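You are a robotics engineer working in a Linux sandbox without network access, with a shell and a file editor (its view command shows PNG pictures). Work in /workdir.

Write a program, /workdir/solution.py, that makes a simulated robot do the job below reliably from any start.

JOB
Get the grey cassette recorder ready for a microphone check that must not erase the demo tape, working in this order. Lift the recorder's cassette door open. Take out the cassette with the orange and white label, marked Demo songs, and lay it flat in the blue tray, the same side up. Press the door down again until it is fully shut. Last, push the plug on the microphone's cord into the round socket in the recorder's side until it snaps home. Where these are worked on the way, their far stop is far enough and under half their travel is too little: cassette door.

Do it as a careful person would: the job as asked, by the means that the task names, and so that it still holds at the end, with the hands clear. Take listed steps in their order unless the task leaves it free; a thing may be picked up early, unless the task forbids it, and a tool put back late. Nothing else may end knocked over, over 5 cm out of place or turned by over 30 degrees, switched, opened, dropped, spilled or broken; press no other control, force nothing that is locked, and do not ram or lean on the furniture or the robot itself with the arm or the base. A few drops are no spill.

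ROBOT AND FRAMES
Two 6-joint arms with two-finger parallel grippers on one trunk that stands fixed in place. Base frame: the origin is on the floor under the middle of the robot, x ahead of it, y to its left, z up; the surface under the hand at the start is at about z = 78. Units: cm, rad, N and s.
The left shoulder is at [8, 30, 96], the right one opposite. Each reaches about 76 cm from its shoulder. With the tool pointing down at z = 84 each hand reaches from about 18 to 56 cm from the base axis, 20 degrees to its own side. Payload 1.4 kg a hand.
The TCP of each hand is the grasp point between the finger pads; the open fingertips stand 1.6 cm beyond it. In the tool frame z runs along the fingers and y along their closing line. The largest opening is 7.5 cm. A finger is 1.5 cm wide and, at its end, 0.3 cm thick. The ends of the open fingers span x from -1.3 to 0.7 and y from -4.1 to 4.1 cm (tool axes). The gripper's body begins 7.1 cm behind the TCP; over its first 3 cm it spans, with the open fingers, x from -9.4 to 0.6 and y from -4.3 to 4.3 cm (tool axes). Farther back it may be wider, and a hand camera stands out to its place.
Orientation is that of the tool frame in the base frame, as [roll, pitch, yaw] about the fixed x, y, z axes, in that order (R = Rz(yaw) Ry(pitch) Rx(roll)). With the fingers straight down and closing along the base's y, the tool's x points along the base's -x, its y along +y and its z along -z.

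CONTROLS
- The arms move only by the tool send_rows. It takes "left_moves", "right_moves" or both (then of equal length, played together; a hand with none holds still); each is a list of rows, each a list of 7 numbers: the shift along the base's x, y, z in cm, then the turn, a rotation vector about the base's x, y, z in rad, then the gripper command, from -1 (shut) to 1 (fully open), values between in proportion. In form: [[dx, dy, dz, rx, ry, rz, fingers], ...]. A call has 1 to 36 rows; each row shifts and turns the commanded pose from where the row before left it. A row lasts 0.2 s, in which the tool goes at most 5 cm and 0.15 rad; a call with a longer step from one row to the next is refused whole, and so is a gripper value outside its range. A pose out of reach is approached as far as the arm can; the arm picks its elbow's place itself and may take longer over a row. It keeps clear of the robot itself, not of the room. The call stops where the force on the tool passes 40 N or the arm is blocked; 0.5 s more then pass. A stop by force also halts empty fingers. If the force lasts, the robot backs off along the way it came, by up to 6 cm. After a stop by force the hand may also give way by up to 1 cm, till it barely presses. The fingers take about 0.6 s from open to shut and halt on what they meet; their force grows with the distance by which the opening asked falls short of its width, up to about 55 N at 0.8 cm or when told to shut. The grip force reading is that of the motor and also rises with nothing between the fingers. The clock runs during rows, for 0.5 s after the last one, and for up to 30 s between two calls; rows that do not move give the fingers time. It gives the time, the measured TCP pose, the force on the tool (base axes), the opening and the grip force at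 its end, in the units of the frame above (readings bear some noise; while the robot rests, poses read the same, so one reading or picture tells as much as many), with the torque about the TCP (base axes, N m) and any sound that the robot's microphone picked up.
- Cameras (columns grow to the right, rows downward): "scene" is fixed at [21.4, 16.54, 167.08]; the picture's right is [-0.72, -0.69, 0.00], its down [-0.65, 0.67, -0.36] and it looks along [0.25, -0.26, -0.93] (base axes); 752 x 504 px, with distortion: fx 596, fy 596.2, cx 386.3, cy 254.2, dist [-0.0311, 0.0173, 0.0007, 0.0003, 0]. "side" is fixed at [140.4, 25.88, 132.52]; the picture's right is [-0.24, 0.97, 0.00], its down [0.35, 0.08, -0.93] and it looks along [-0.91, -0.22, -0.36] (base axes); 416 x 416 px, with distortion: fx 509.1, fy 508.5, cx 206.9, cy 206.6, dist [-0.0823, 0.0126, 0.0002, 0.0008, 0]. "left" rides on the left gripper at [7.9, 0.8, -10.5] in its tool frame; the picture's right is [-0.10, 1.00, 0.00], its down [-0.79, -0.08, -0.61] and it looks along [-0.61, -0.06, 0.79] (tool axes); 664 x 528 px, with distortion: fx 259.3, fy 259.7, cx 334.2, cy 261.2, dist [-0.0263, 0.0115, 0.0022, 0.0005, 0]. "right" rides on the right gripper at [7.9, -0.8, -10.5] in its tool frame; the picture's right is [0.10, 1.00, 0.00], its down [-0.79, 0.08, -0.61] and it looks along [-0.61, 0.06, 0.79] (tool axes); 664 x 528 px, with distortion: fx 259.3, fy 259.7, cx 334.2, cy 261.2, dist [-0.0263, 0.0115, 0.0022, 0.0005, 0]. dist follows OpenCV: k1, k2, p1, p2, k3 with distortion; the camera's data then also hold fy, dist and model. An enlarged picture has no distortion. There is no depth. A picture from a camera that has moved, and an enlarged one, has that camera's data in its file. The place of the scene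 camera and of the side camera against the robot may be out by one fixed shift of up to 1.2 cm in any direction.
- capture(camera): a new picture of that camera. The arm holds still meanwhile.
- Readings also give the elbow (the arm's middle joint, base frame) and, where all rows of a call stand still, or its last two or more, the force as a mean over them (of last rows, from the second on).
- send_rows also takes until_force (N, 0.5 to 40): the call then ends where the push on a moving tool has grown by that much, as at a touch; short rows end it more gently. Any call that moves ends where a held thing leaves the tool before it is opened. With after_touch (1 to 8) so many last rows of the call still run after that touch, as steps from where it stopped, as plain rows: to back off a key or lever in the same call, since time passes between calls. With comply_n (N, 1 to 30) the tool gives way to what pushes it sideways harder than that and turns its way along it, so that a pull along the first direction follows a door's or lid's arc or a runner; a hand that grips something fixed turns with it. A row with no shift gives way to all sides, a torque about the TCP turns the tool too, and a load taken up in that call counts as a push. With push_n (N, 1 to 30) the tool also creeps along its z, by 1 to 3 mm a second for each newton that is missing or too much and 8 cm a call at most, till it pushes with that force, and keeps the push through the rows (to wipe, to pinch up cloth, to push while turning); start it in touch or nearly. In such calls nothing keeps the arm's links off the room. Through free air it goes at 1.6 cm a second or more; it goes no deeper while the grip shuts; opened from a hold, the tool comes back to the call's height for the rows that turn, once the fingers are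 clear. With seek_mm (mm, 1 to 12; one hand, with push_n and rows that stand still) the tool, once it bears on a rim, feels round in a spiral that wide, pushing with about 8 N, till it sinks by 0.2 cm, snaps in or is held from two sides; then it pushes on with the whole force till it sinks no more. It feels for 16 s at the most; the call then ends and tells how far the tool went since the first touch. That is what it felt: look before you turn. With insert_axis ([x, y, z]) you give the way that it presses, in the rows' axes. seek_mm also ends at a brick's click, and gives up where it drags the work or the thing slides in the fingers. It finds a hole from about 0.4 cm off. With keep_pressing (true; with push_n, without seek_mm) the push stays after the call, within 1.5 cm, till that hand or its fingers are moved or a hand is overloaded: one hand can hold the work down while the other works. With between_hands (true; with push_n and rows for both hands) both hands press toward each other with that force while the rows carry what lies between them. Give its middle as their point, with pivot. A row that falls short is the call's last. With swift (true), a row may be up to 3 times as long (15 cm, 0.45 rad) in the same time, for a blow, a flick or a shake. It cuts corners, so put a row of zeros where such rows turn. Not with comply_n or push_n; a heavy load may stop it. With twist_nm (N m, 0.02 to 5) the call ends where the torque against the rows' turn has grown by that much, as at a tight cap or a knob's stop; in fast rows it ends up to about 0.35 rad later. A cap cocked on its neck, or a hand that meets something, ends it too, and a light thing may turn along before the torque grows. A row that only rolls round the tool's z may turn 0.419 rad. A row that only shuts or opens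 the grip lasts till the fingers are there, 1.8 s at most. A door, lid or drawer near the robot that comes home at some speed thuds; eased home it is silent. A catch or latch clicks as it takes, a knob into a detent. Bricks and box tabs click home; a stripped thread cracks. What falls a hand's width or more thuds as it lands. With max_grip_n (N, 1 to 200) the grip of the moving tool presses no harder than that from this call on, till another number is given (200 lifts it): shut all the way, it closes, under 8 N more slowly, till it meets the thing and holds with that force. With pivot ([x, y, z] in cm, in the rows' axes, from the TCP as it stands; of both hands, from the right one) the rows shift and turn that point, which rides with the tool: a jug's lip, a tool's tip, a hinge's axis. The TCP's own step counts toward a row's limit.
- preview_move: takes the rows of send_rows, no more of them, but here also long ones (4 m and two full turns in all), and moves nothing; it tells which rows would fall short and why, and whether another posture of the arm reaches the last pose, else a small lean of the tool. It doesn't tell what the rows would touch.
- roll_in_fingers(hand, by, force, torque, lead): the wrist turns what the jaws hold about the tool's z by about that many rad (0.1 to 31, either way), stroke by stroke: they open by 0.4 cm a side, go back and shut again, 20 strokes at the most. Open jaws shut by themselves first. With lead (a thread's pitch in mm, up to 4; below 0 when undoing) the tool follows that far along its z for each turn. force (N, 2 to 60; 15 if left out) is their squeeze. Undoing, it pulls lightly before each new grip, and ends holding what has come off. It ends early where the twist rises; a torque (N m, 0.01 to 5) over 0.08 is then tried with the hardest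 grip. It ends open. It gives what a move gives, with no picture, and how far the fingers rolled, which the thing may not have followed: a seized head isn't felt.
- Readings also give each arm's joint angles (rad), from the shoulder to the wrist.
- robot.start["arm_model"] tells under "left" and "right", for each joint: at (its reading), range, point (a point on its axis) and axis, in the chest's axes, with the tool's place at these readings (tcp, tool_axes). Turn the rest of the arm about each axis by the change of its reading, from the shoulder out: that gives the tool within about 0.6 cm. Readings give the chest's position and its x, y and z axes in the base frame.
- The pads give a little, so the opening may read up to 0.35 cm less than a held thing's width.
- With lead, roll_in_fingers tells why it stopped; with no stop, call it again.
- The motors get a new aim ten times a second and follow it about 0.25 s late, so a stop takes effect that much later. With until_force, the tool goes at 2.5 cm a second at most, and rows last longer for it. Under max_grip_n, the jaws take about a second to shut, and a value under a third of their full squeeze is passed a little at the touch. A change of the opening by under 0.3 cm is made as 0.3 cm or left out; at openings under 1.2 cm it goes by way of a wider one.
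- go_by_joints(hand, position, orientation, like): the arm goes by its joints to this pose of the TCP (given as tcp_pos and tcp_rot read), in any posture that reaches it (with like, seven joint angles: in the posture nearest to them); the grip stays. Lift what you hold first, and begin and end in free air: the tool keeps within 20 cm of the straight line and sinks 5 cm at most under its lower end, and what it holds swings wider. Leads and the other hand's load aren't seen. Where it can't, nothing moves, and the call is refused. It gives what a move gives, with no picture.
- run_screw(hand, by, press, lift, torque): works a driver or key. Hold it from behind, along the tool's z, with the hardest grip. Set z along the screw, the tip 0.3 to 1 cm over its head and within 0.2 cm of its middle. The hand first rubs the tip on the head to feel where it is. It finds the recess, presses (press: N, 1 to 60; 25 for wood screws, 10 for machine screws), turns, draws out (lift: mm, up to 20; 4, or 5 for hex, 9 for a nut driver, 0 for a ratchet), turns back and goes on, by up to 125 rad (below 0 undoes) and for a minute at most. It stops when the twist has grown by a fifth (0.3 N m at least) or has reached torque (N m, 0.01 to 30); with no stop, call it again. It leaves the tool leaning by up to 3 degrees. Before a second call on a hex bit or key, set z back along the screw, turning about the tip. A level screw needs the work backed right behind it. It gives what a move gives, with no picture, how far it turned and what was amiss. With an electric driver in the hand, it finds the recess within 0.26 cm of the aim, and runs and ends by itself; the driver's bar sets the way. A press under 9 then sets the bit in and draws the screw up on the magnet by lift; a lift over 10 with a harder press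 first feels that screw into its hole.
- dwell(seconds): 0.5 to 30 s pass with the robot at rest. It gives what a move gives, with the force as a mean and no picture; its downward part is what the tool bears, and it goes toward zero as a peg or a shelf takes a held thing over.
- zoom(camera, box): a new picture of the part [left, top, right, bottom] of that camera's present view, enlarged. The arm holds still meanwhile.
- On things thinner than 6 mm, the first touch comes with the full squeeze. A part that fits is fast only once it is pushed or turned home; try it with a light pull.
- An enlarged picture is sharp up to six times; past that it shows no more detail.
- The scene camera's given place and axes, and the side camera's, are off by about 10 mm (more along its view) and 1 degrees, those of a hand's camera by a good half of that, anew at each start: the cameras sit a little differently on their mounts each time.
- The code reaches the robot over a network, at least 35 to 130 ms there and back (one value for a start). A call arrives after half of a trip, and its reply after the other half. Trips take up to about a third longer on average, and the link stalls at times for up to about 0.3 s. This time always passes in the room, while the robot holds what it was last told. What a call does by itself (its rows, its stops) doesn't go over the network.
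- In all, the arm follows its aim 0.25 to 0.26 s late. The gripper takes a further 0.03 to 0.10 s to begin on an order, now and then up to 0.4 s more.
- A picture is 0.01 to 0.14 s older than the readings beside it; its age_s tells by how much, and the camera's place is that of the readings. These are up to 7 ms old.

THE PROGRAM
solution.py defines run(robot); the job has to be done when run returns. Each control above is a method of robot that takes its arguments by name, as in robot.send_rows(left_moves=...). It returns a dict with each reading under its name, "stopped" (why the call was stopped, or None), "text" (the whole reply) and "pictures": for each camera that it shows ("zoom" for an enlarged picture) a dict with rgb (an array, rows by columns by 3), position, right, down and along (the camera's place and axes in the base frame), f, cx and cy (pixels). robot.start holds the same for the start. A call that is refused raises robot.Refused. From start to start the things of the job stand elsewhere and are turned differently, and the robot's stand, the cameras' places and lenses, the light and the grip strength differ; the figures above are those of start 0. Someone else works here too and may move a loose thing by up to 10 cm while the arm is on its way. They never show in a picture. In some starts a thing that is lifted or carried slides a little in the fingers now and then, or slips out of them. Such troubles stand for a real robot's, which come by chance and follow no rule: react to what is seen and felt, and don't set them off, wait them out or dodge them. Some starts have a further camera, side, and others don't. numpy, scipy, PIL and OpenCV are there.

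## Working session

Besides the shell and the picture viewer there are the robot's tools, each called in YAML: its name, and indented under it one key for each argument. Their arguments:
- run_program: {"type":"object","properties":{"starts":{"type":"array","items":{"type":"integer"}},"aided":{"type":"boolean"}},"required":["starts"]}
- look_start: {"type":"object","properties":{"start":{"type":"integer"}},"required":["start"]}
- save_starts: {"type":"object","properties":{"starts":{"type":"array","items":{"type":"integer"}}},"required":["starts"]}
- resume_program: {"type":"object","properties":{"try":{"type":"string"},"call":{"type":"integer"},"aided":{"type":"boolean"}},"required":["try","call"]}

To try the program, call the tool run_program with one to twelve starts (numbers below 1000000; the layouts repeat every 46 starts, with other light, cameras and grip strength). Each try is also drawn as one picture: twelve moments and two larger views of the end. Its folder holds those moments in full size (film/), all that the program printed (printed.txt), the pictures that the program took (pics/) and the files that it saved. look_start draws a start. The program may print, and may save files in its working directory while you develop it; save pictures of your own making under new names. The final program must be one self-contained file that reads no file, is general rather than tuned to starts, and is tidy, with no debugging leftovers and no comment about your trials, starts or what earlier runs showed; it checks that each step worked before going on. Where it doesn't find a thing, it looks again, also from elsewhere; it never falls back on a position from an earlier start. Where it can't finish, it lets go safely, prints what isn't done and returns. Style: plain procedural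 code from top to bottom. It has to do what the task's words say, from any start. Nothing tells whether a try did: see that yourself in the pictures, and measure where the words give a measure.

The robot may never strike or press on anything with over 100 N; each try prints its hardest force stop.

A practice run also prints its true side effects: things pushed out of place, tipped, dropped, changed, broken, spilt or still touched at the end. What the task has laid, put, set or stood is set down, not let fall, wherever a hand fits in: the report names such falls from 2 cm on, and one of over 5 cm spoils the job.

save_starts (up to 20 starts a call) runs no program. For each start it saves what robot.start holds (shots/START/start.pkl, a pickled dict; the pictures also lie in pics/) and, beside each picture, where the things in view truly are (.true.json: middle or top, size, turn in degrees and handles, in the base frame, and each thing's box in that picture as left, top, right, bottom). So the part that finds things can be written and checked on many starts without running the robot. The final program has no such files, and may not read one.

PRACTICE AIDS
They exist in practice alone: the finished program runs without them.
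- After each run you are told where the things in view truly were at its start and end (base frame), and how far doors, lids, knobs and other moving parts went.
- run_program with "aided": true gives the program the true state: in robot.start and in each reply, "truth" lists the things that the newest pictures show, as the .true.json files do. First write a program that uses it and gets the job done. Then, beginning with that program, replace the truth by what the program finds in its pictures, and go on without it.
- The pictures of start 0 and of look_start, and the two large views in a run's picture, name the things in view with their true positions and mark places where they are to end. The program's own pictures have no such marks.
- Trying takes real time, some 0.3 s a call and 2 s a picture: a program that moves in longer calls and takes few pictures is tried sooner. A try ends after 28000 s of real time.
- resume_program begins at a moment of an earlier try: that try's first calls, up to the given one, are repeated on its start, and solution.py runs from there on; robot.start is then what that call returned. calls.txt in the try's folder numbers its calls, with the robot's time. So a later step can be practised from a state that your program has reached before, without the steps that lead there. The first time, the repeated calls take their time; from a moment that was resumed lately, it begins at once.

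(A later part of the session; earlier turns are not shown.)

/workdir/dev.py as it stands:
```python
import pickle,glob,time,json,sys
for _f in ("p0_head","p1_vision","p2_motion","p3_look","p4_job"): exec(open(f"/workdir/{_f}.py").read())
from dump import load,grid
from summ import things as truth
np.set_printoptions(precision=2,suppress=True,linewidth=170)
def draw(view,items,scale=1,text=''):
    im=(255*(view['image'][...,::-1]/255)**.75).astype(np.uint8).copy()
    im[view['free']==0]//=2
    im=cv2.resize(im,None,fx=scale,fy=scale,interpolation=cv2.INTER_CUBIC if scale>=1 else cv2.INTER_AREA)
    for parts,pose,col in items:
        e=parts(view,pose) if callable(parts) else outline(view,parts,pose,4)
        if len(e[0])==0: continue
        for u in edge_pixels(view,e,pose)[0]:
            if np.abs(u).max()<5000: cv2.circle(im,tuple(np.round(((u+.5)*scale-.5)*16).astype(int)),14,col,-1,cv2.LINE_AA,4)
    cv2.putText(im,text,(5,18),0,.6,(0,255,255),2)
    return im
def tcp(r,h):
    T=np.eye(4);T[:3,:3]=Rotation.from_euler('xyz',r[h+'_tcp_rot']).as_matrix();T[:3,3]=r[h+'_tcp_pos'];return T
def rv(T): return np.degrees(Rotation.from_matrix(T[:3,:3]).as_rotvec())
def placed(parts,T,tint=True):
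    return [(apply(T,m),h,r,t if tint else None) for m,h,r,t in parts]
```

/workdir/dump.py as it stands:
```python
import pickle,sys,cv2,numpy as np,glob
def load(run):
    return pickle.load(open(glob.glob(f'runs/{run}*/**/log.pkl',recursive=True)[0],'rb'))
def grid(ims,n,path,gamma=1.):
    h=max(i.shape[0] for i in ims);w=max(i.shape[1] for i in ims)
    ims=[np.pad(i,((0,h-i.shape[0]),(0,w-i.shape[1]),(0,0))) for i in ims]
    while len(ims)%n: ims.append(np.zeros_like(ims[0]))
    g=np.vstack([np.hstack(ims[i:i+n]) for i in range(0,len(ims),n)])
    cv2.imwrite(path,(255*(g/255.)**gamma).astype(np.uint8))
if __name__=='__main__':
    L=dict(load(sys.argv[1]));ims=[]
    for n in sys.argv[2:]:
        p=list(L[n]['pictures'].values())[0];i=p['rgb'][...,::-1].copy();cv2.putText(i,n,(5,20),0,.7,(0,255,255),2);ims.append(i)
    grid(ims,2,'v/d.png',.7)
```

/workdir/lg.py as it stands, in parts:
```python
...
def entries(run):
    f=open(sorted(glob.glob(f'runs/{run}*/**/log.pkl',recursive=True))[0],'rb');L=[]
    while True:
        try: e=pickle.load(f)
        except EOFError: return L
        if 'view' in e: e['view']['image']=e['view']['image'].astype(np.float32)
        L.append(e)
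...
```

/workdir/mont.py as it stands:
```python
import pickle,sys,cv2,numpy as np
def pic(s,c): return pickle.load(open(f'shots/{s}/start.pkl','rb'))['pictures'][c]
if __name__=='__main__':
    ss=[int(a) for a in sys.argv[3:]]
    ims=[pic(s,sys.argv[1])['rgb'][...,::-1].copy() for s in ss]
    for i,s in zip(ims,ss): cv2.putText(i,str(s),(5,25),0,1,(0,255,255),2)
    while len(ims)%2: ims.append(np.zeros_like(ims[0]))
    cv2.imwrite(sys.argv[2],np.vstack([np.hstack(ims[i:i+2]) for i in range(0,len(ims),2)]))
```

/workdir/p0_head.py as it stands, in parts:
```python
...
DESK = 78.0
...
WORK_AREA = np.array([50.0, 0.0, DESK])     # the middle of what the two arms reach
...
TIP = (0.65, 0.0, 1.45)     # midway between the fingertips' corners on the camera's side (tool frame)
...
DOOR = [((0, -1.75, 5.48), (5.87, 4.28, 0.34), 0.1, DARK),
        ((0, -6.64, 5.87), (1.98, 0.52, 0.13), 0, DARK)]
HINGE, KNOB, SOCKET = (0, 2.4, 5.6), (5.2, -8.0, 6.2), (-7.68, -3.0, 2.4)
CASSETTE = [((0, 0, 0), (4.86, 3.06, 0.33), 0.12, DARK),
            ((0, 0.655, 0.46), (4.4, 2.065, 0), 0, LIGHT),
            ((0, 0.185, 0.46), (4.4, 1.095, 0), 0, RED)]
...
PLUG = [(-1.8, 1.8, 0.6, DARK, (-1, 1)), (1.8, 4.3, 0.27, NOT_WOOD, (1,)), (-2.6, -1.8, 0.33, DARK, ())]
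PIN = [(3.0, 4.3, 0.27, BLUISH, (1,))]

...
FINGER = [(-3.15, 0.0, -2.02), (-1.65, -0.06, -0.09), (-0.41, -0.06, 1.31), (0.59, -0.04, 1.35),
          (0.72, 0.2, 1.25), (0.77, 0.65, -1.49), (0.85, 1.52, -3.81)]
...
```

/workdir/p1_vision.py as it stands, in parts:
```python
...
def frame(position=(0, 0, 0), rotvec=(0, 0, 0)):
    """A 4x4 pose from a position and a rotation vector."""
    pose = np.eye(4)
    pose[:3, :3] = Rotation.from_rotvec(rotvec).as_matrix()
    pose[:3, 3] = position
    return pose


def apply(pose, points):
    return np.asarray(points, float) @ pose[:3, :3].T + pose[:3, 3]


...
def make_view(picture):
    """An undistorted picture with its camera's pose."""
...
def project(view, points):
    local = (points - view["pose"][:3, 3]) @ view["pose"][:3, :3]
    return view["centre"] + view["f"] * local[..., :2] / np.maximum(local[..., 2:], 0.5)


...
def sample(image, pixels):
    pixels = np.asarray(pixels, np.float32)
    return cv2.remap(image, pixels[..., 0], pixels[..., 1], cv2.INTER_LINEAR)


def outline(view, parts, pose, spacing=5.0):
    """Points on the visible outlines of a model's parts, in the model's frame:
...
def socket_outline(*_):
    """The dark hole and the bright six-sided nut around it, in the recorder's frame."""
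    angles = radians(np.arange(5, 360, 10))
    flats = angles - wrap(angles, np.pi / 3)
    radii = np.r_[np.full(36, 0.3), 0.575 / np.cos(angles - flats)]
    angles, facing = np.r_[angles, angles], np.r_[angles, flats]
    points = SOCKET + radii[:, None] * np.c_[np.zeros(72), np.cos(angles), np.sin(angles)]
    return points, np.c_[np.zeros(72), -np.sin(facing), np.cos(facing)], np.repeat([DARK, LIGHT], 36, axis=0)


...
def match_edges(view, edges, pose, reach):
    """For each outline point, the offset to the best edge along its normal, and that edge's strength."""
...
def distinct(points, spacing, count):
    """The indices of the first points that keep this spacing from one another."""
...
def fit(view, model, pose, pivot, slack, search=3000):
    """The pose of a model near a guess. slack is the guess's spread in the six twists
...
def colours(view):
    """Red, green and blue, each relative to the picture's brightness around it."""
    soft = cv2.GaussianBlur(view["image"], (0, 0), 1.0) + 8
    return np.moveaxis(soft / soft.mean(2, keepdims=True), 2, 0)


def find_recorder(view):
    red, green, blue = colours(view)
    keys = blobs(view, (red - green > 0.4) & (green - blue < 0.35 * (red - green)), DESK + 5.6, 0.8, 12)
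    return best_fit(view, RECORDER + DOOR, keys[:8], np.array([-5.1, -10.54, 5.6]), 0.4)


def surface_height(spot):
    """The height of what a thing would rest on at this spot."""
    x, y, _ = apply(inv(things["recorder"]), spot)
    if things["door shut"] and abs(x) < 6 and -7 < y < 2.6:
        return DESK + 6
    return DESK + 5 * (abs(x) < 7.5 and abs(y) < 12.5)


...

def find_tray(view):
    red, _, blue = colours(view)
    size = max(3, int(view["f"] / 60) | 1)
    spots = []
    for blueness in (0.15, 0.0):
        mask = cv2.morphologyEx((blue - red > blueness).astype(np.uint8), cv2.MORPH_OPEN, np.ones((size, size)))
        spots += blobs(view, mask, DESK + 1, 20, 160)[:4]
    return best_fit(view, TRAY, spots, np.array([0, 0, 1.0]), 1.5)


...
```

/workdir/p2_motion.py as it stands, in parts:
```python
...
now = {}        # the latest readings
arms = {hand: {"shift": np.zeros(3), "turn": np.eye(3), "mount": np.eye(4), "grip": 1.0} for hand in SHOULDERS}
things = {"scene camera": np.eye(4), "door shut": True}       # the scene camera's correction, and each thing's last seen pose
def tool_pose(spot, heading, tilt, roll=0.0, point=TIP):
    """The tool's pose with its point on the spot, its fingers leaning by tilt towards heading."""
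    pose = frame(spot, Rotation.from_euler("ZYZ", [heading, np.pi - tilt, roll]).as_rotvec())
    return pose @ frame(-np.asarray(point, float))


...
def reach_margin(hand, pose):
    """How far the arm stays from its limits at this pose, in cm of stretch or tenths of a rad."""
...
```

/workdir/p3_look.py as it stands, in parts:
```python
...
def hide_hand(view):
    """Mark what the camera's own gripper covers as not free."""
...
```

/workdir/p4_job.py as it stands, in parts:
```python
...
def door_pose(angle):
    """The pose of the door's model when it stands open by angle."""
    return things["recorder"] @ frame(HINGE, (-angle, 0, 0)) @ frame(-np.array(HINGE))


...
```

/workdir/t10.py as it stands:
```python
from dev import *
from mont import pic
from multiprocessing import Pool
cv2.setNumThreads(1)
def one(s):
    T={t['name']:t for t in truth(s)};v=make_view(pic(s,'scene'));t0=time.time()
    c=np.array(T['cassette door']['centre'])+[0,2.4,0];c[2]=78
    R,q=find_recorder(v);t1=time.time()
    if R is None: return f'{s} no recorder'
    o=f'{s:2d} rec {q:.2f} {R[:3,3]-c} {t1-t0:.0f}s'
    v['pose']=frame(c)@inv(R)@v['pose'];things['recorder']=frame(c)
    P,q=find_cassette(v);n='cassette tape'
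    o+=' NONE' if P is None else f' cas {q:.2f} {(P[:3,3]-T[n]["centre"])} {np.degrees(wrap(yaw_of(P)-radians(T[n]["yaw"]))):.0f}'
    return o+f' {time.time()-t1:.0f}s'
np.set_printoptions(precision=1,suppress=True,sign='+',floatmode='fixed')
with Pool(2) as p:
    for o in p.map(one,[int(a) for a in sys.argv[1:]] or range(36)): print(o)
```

```bash
cd /workdir && cat > t11.py <<'E'
from lg import *
L=entries('009');ims=[]
for i in (23,30):
    e=L[i];v=e['view'];now.update(e['now']);arms.update(e['arms']);R=e['things']['recorder']
    v['free'][3:-3,3:-3]=1;hide_hand(v)
    S,q=fit(v,socket_outline,R,R@frame(SOCKET),(.15,.35,.35,.03,0,0),1000);print(i,'socket',q,apply(S,SOCKET)-apply(R,SOCKET))
    P=e['pose'];Q,q=fit(v,pin_outline,P,P,(.15,.05,.1,0,.08,.03),1000);print(i,'pin',q,apply(Q,(4.3,0,0))-apply(P,(4.3,0,0)),rv(inv(P)@Q))
    ims.append(draw(v,[(socket_outline,S,(0,255,0)),(plug_outline,Q,(0,0,255))],2)[200:800,350:1000])
grid(ims,2,'v/d.png')
L=entries('007')
for i,e in enumerate(L):
    if 'view' in e and e['tag'] in('arc','down','end','scene'):
        v=e['view'];things.update(e['things']);sc=[]
        for a in range(0,104,2):
            D=door_pose(radians(a));ed=outline(v,DOOR,D)
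            if len(ed[0])<6: sc.append(0);continue
            off,st,fr=match_edges(v,ed,D,4);sc.append((st*np.exp(-.5*(off/2)**2)).sum()/(fr.sum()+30))
        sc=np.array(sc);print(i,e['tag'],v['camera'],e['support'],2*sc.argmax(),sc.max().round(2),(sc[::4]*100).astype(int))
E
python3 t11.py
```

```text
23 socket 0.5557155446009772 [0.   0.1  0.05]
23 pin 0.3491031765975306 [-0.02  0.01  0.02] [-0.   -0.19 -0.01]
30 socket 0.390619516194496 [-0.01  0.    0.1 ]
30 pin 0.35043442502129574 [-0.    0.02  0.03] [-0.   -0.35  0.04]
19 down right None 0 0.53 [52 20 25 21 20 17 10 11 12  9  7  7  8]
25 arc right 10.0 20 0.36 [17 21 27 33 27 20 15 14 12 10  9  9 10]
28 arc right 35.0 40 0.39 [13 21 21 15 27 39 25 16 16 14 12 12 11]
31 arc right 65.0 66 0.32 [ 6  8 14 10 12 13 10  8 22 19 15 12 14]
35 arc right 99.0 98 0.43 [ 8 15 14 12  9 10  8  8 10  9  8  9 23]
37 scene scene None 98 0.66 [19 20 25 24 24 32 24 20 20 22 22 33 43]
38 end right None 96 0.37 [ 7 12 10 11 10 16 11 11 12 11 11 18 37]
```

View /workdir/v/d.png

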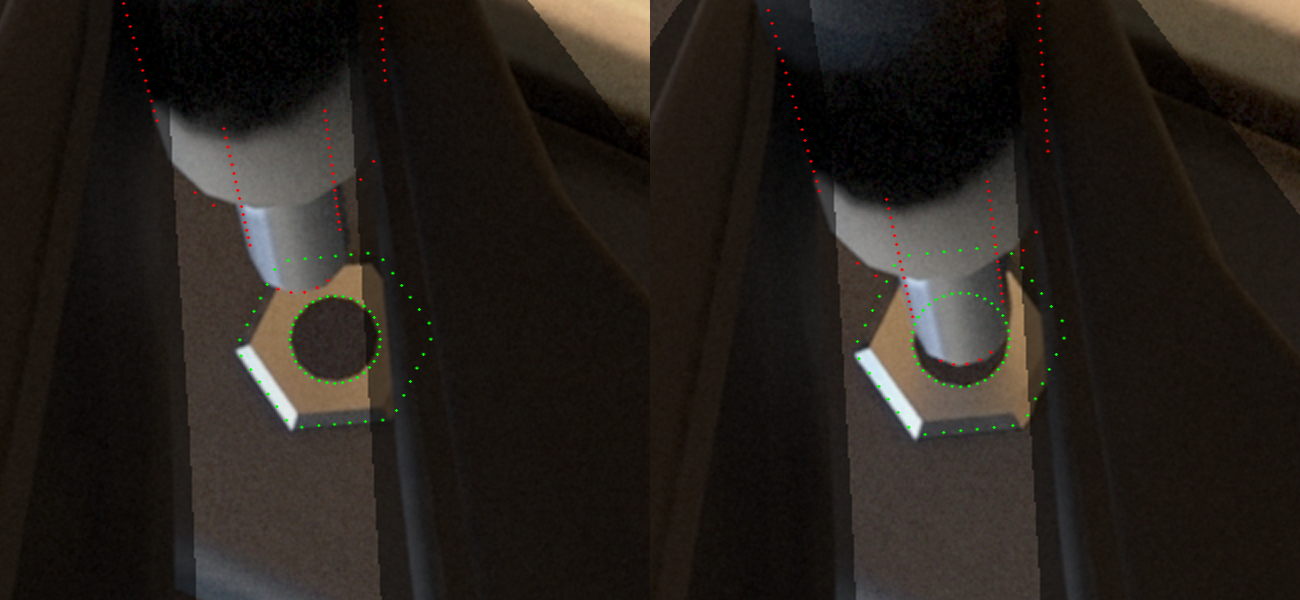

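```bash
cd /workdir && sed -i 's/0.575 \/ np.cos/0.52 \/ np.cos/' p1_vision.py && sed -i 's/PIN = \[(3.0, 4.3, 0.27/PIN = [(3.0, 4.3, 0.29/' p0_head.py && cat > t12.py <<'E'
from dev import *
from mont import pic
ims=[]
for s in (0,1,3,6,14,17,19,27,31,35):
    T={t['name']:t for t in truth(s)};v=make_view(pic(s,'scene'));r,g,b=colours(v)
    u=project(v,np.array(T['cassette tape']['centre'])).astype(int);sl=np.s_[max(u[1]-70,0):u[1]+70,max(u[0]-70,0):u[0]+70]
    im=v['image'][sl][...,::-1];m=((r-g)[sl]*200).clip(0,255)
    ims.append(cv2.resize(np.vstack([im,np.dstack([m]*3)]).astype(np.uint8),None,fx=1.6,fy=1.6))
    print(s,np.percentile((r-g)[sl][40:100,40:100],[90,95,99]),'wood',np.percentile(r-g,[70,90,97]))
grid(ims,5,'v/d.png')
E
python3 t12.py
```

```text
0 [0.29 0.39 0.55] wood [0.32 0.39 0.42]
1 [0.16 0.24 0.39] wood [0.36 0.44 0.48]
3 [0.33 0.44 0.68] wood [0.28 0.36 0.4 ]
6 [0.31 0.43 0.66] wood [0.29 0.39 0.43]
14 [0.11 0.19 0.29] wood [0.33 0.38 0.41]
17 [0.43 0.58 0.84] wood [0.27 0.32 0.36]
19 [0.16 0.21 0.31] wood [0.3  0.35 0.37]
27 [0.48 0.6  0.73] wood [0.38 0.45 0.48]
31 [0.37 0.44 0.59] wood [0.33 0.4  0.44]
35 [0.16 0.21 0.33] wood [0.29 0.35 0.38]
```

View /workdir/v/d.png

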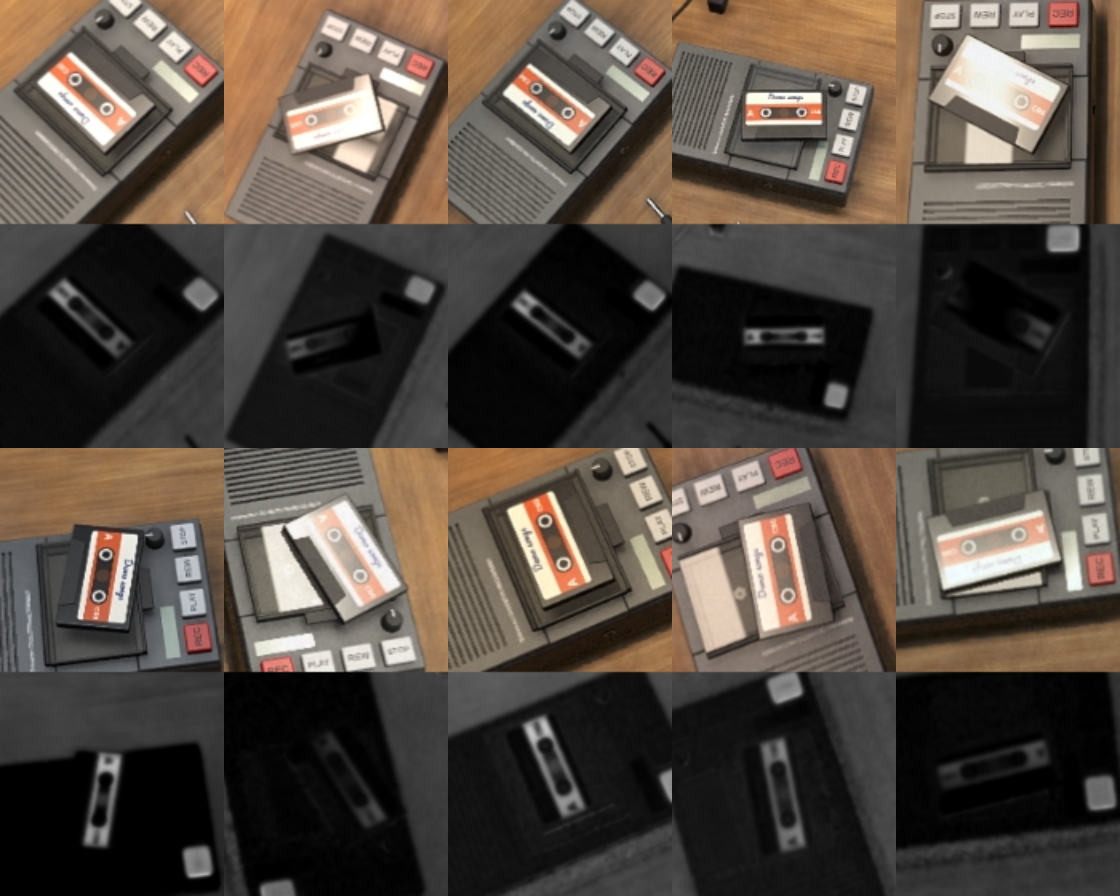

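```bash
cd /workdir && python3 - <<'E'
s=open('p1_vision.py').read()
a=s.index('def surface_height');b=s.index('def find_tray')
s=s[:a]+'''def surface_height(spots):
    """The height of what a thing would rest on at these spots."""
    x, y, _ = apply(inv(things["recorder"]), spots).T
    on_door = things["door shut"] & (abs(x) < 6) & (-7.2 < y) & (y < 2.6)
    return DESK + 5.0 * ((abs(x) < 7.5) & (abs(y) < 12.5)) + on_door


def find_cassette(view):
    """The label has an orange band with a dark window in it, and a white strip beside it."""
    red, green, _ = colours(view)
    layers = np.dstack([red - green, np.log(cv2.GaussianBlur(view["image"].mean(2), (0, 0), 1.0) + 10)])
    spots = WORK_AREA + np.mgrid[-28:35:0.4, -38:38:0.4, 0:1].reshape(3, -1).T
    spots[:, 2] = surface_height(spots) + 0.45
    band = [(x, y, 0.45) for x in (-3.2, 3.2) for y in (-0.5, 0.85)]
    marks = np.array(band + [(x, 2.1, 0.45) for x in (-3.5, -2, 2, 3.5)] + [(-0.9, 0.2, 0.45), (0.9, 0.2, 0.45)])
    turns, ratings = [frame(rotvec=(0, 0, yaw)) for yaw in radians(np.arange(0, 360, 8))], []
    for turn in turns:
        redness, light = sample(layers, project(view, spots[:, None] + apply(turn, marks))).T
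        orange = np.sort(redness[:4], 0)[:2].mean(0) - np.maximum(redness[4:8].max(0), redness[8:].mean(0))
        ratings.append(np.minimum(2 * orange, light[4:8].min(0) - light[8:].max(0)))
    order = np.argsort(-np.max(ratings, 0))[:400]
    guesses = [frame(spots[i]) @ turns[np.argmax(ratings, 0)[i]] for i in order[distinct(spots[order], 2.0, 4)]]
    fits = [fit(view, CASSETTE, pose, pose, (0.5, 0.4, 0.4, 0.02, 0.02, 0.1), search=400) for pose in guesses]
    return max(fits, key=lambda result: result[1])


'''+s[b:]
open('p1_vision.py','w').write(s)
E
sed -i 's/R,q=find_recorder(v);t1/R,q=RC[s] if s in RC else find_recorder(v);t1/; s/^def one(s):/import os\nRC=pickle.load(open("rc.pkl","rb")) if os.path.exists("rc.pkl") else {}\ndef one(s):/' t10.py
cat > t10b.py <<'E'
from dev import *
from mont import pic
from multiprocessing import Pool
cv2.setNumThreads(1)
def one(s): return find_recorder(make_view(pic(s,'scene')))
with Pool(2) as p: pickle.dump(dict(enumerate(p.map(one,range(36)))),open('rc.pkl','wb'))
E
python3 t10b.py; python3 t10.py | sed 's/rec.*s cas//' | paste - -
```

```text
 0  0.62 [-0.1 +0.0 +0.0] -0 2s	 1  0.20 [ -7.0 -39.5  -5.7] -6 2s
 2  0.50 [-0.0 -0.1 +0.1] -0 2s	 3  0.60 [-0.0 -0.1 +0.1] -0 2s
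 4  0.61 [-0.0 +0.0 +0.0] -0 2s	 5  0.16 [-4.2 -3.8 -1.0] 64 1s
 6  0.70 [+0.1 -0.0 +0.1] -0 1s	 7  0.30 [-11.6  -5.6  -6.2] -96 1s
 8  0.26 [+4.9 -3.1 -0.2] 0 1s	 9  0.73 [+0.0 +0.0 +0.1] -1 2s
10  0.67 [+0.0 +0.0 +0.0] -0 1s	11  0.17 [ -4.1 +27.4  -6.1] -162 1s
12  0.14 [-13.0 -45.3  -6.2] -16 2s	13  0.15 [-2.2 -9.7 -1.0] -29 2s
14  0.29 [-5.8 -3.1 -0.0] 117 2s	15  0.71 [-0.0 -0.0 +0.1] -0 2s
16  0.27 [-5.2 -3.5 -0.0] -79 1s	17  0.75 [-0.1 -0.0 -0.0] 0 2s
18  0.27 [-10.1  -5.6  -6.2] 179 1s	19  0.44 [+0.0 -0.0 -0.0] 0 2s
20  0.13 [-6.3 +2.8 -0.1] -31 2s	21  0.23 [ -7.4 -34.2  -6.4] -177 2s
22  0.29 [-8.0 +0.5 -6.1] -90 1s	23  0.70 [-0.0 +0.0 +0.1] -0 1s
24  0.77 [-0.0 +0.0 -0.0] 0 1s	25  0.50 [-0.1 +0.0 -0.1] 0 1s
26  0.66 [-0.0 -0.0 -0.1] -0 2s	27  0.68 [-0.0 -0.0 +0.1] -0 1s
28  0.67 [-0.1 -0.0 +0.0] -0 2s	29  0.11 [+21.5 -16.1  -6.0] -133 1s
30  0.65 [-0.0 -0.0 +0.0] 1 1s	31  0.45 [-0.1 +0.2 +0.1] 0 1s
32  0.59 [-0.0 +0.0 +0.1] -0 1s	33  0.69 [+0.0 +0.0 -0.0] 0 2s
34  0.26 [-7.4 +1.6 -6.0] -164 1s	35  0.42 [-0.1 -0.0 +0.1] 0 2s
```

```bash
cd /workdir && sed -i 's/for s in (0,1,3,6,14,17,19,27,31,35)/for s in (5,7,8,11,12,13,16,18,20,22)/; s/^    print.*//; s/np.vstack(\[im,np.dstack(\[m\]\*3)\])/im/' t12.py && python3 t12.py
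```

```text
(no output)
```

View /workdir/v/d.png

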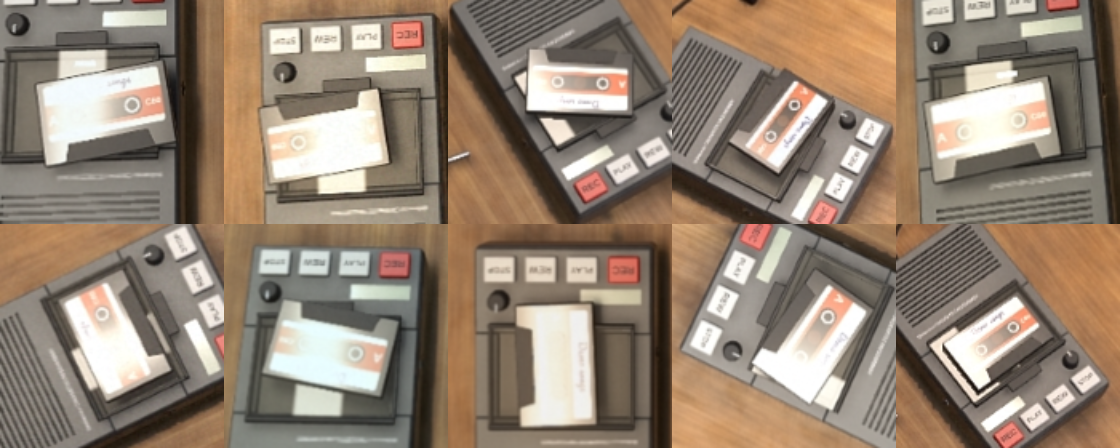

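```bash
cd /workdir && cat > t13.py <<'E'
from dev import *
tall={}
for s in range(36):
    for t in truth(s):
        c=t['centre'];sz=t.get('size',[0,0,0]);top=c[2]+sz[2]/2-78
        if top>4.2 and 'recorder' not in t['name'] and 'cassette' not in t['name'] and c[0]<72 and abs(c[1])<50: tall.setdefault(t['name'],[]).append((round(c[0]),round(c[1]),round(top),round(max(sz[:2]))))
for n,v in tall.items(): print(n,len(v),sorted(set(v),key=lambda a:a[0]+abs(a[1]))[:4])
print({tuple(np.round(pickle.load(open(f'shots/{s}/start.pkl','rb'))['left_tcp_pos'])) for s in range(36)})
def lever(R,angle,spot,roll,t0,t1,hd):
    things['recorder']=R
    tilt=np.interp(angle,radians([8,45]),radians([t0,t1]))
    return tool_pose(apply(door_pose(angle),spot),radians(hd),tilt,radians(roll),np.add(TIP,(0,-1.5,0)))
F=np.array(FINGER+[(-0.41,.2,1.25),(-1.65,.35,-.09),(-3.15,.55,-2.02),(-6.2,.8,-4.6),(-6.2,0,-4.6)])+[0,1.5,0];F[:,1]*=-1
F=np.vstack([np.linspace(a,b,12) for a in F for b in F])
def dist(P,c,h): return norm(np.maximum(np.abs(P-c)-h,0),axis=1).min()
for roll,t0,hd in((90,56,26),(75,52,26),(75,56,26),(70,56,26),(75,56,20),(65,56,26)):
    o=f'{roll} {t0} {hd}: '
    for spot in((-3.0,-6.9,5.38),(-1.4,-6.55,5.38)):
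        P=apply(lever(np.eye(4),0,spot,roll,t0,75,hd),F)
        o+=f' plate {P[:,2].min()-5:.2f} keys {dist(P,(0,-10.54,5),(7,1.04,.67)):.2f} door {dist(P,(0,-1.75,5.5),(6,4.37,.5)):.2f} |'
    o+=' reach '
    for r in [(54,15),(59,15),(64,0),(64,10),(69,5)]:
        o+=f" {min(reach_margin('right',lever(frame((*r,78)),radians(a),(-1.2,-6.55,5.5),roll,t0,75,hd)) for a in range(0,101,5)):.1f}"
    print(o)
E
python3 t13.py
```

```text
tempo weight 27 [(70, 37, 14, 0), (60, 47, 14, 0), (65, 47, 14, 0), (70, 47, 14, 0)]
microphone 5 [(59, 43, 10, 5), (64, 48, 10, 5)]
{(np.float64(40.0), np.float64(30.0), np.float64(88.0)), (np.float64(40.0), np.float64(30.0), np.float64(89.0)), (np.float64(39.0), np.float64(30.0), np.float64(89.0))}
90 56 26:  plate 0.33 keys 0.23 door 0.84 | plate 0.33 keys 0.37 door 0.49 | reach  3.7 4.0 4.8 4.3 4.7
75 52 26:  plate 0.34 keys 0.76 door 0.84 | plate 0.34 keys 0.95 door 0.49 | reach  6.1 6.5 7.4 5.8 3.2
75 56 26:  plate 0.32 keys 0.69 door 0.85 | plate 0.32 keys 0.87 door 0.50 | reach  6.2 6.5 7.4 5.9 4.5
70 56 26:  plate 0.32 keys 0.85 door 0.84 | plate 0.32 keys 1.04 door 0.49 | reach  7.1 6.2 8.2 5.7 4.3
75 56 20:  plate 0.32 keys 0.69 door 0.84 | plate 0.32 keys 0.88 door 0.49 | reach  5.4 5.8 7.0 5.9 4.7
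65 56 26:  plate 0.32 keys 1.01 door 0.83 | plate 0.32 keys 1.22 door 0.48 | reach  7.9 6.0 8.7 5.5 4.2
```

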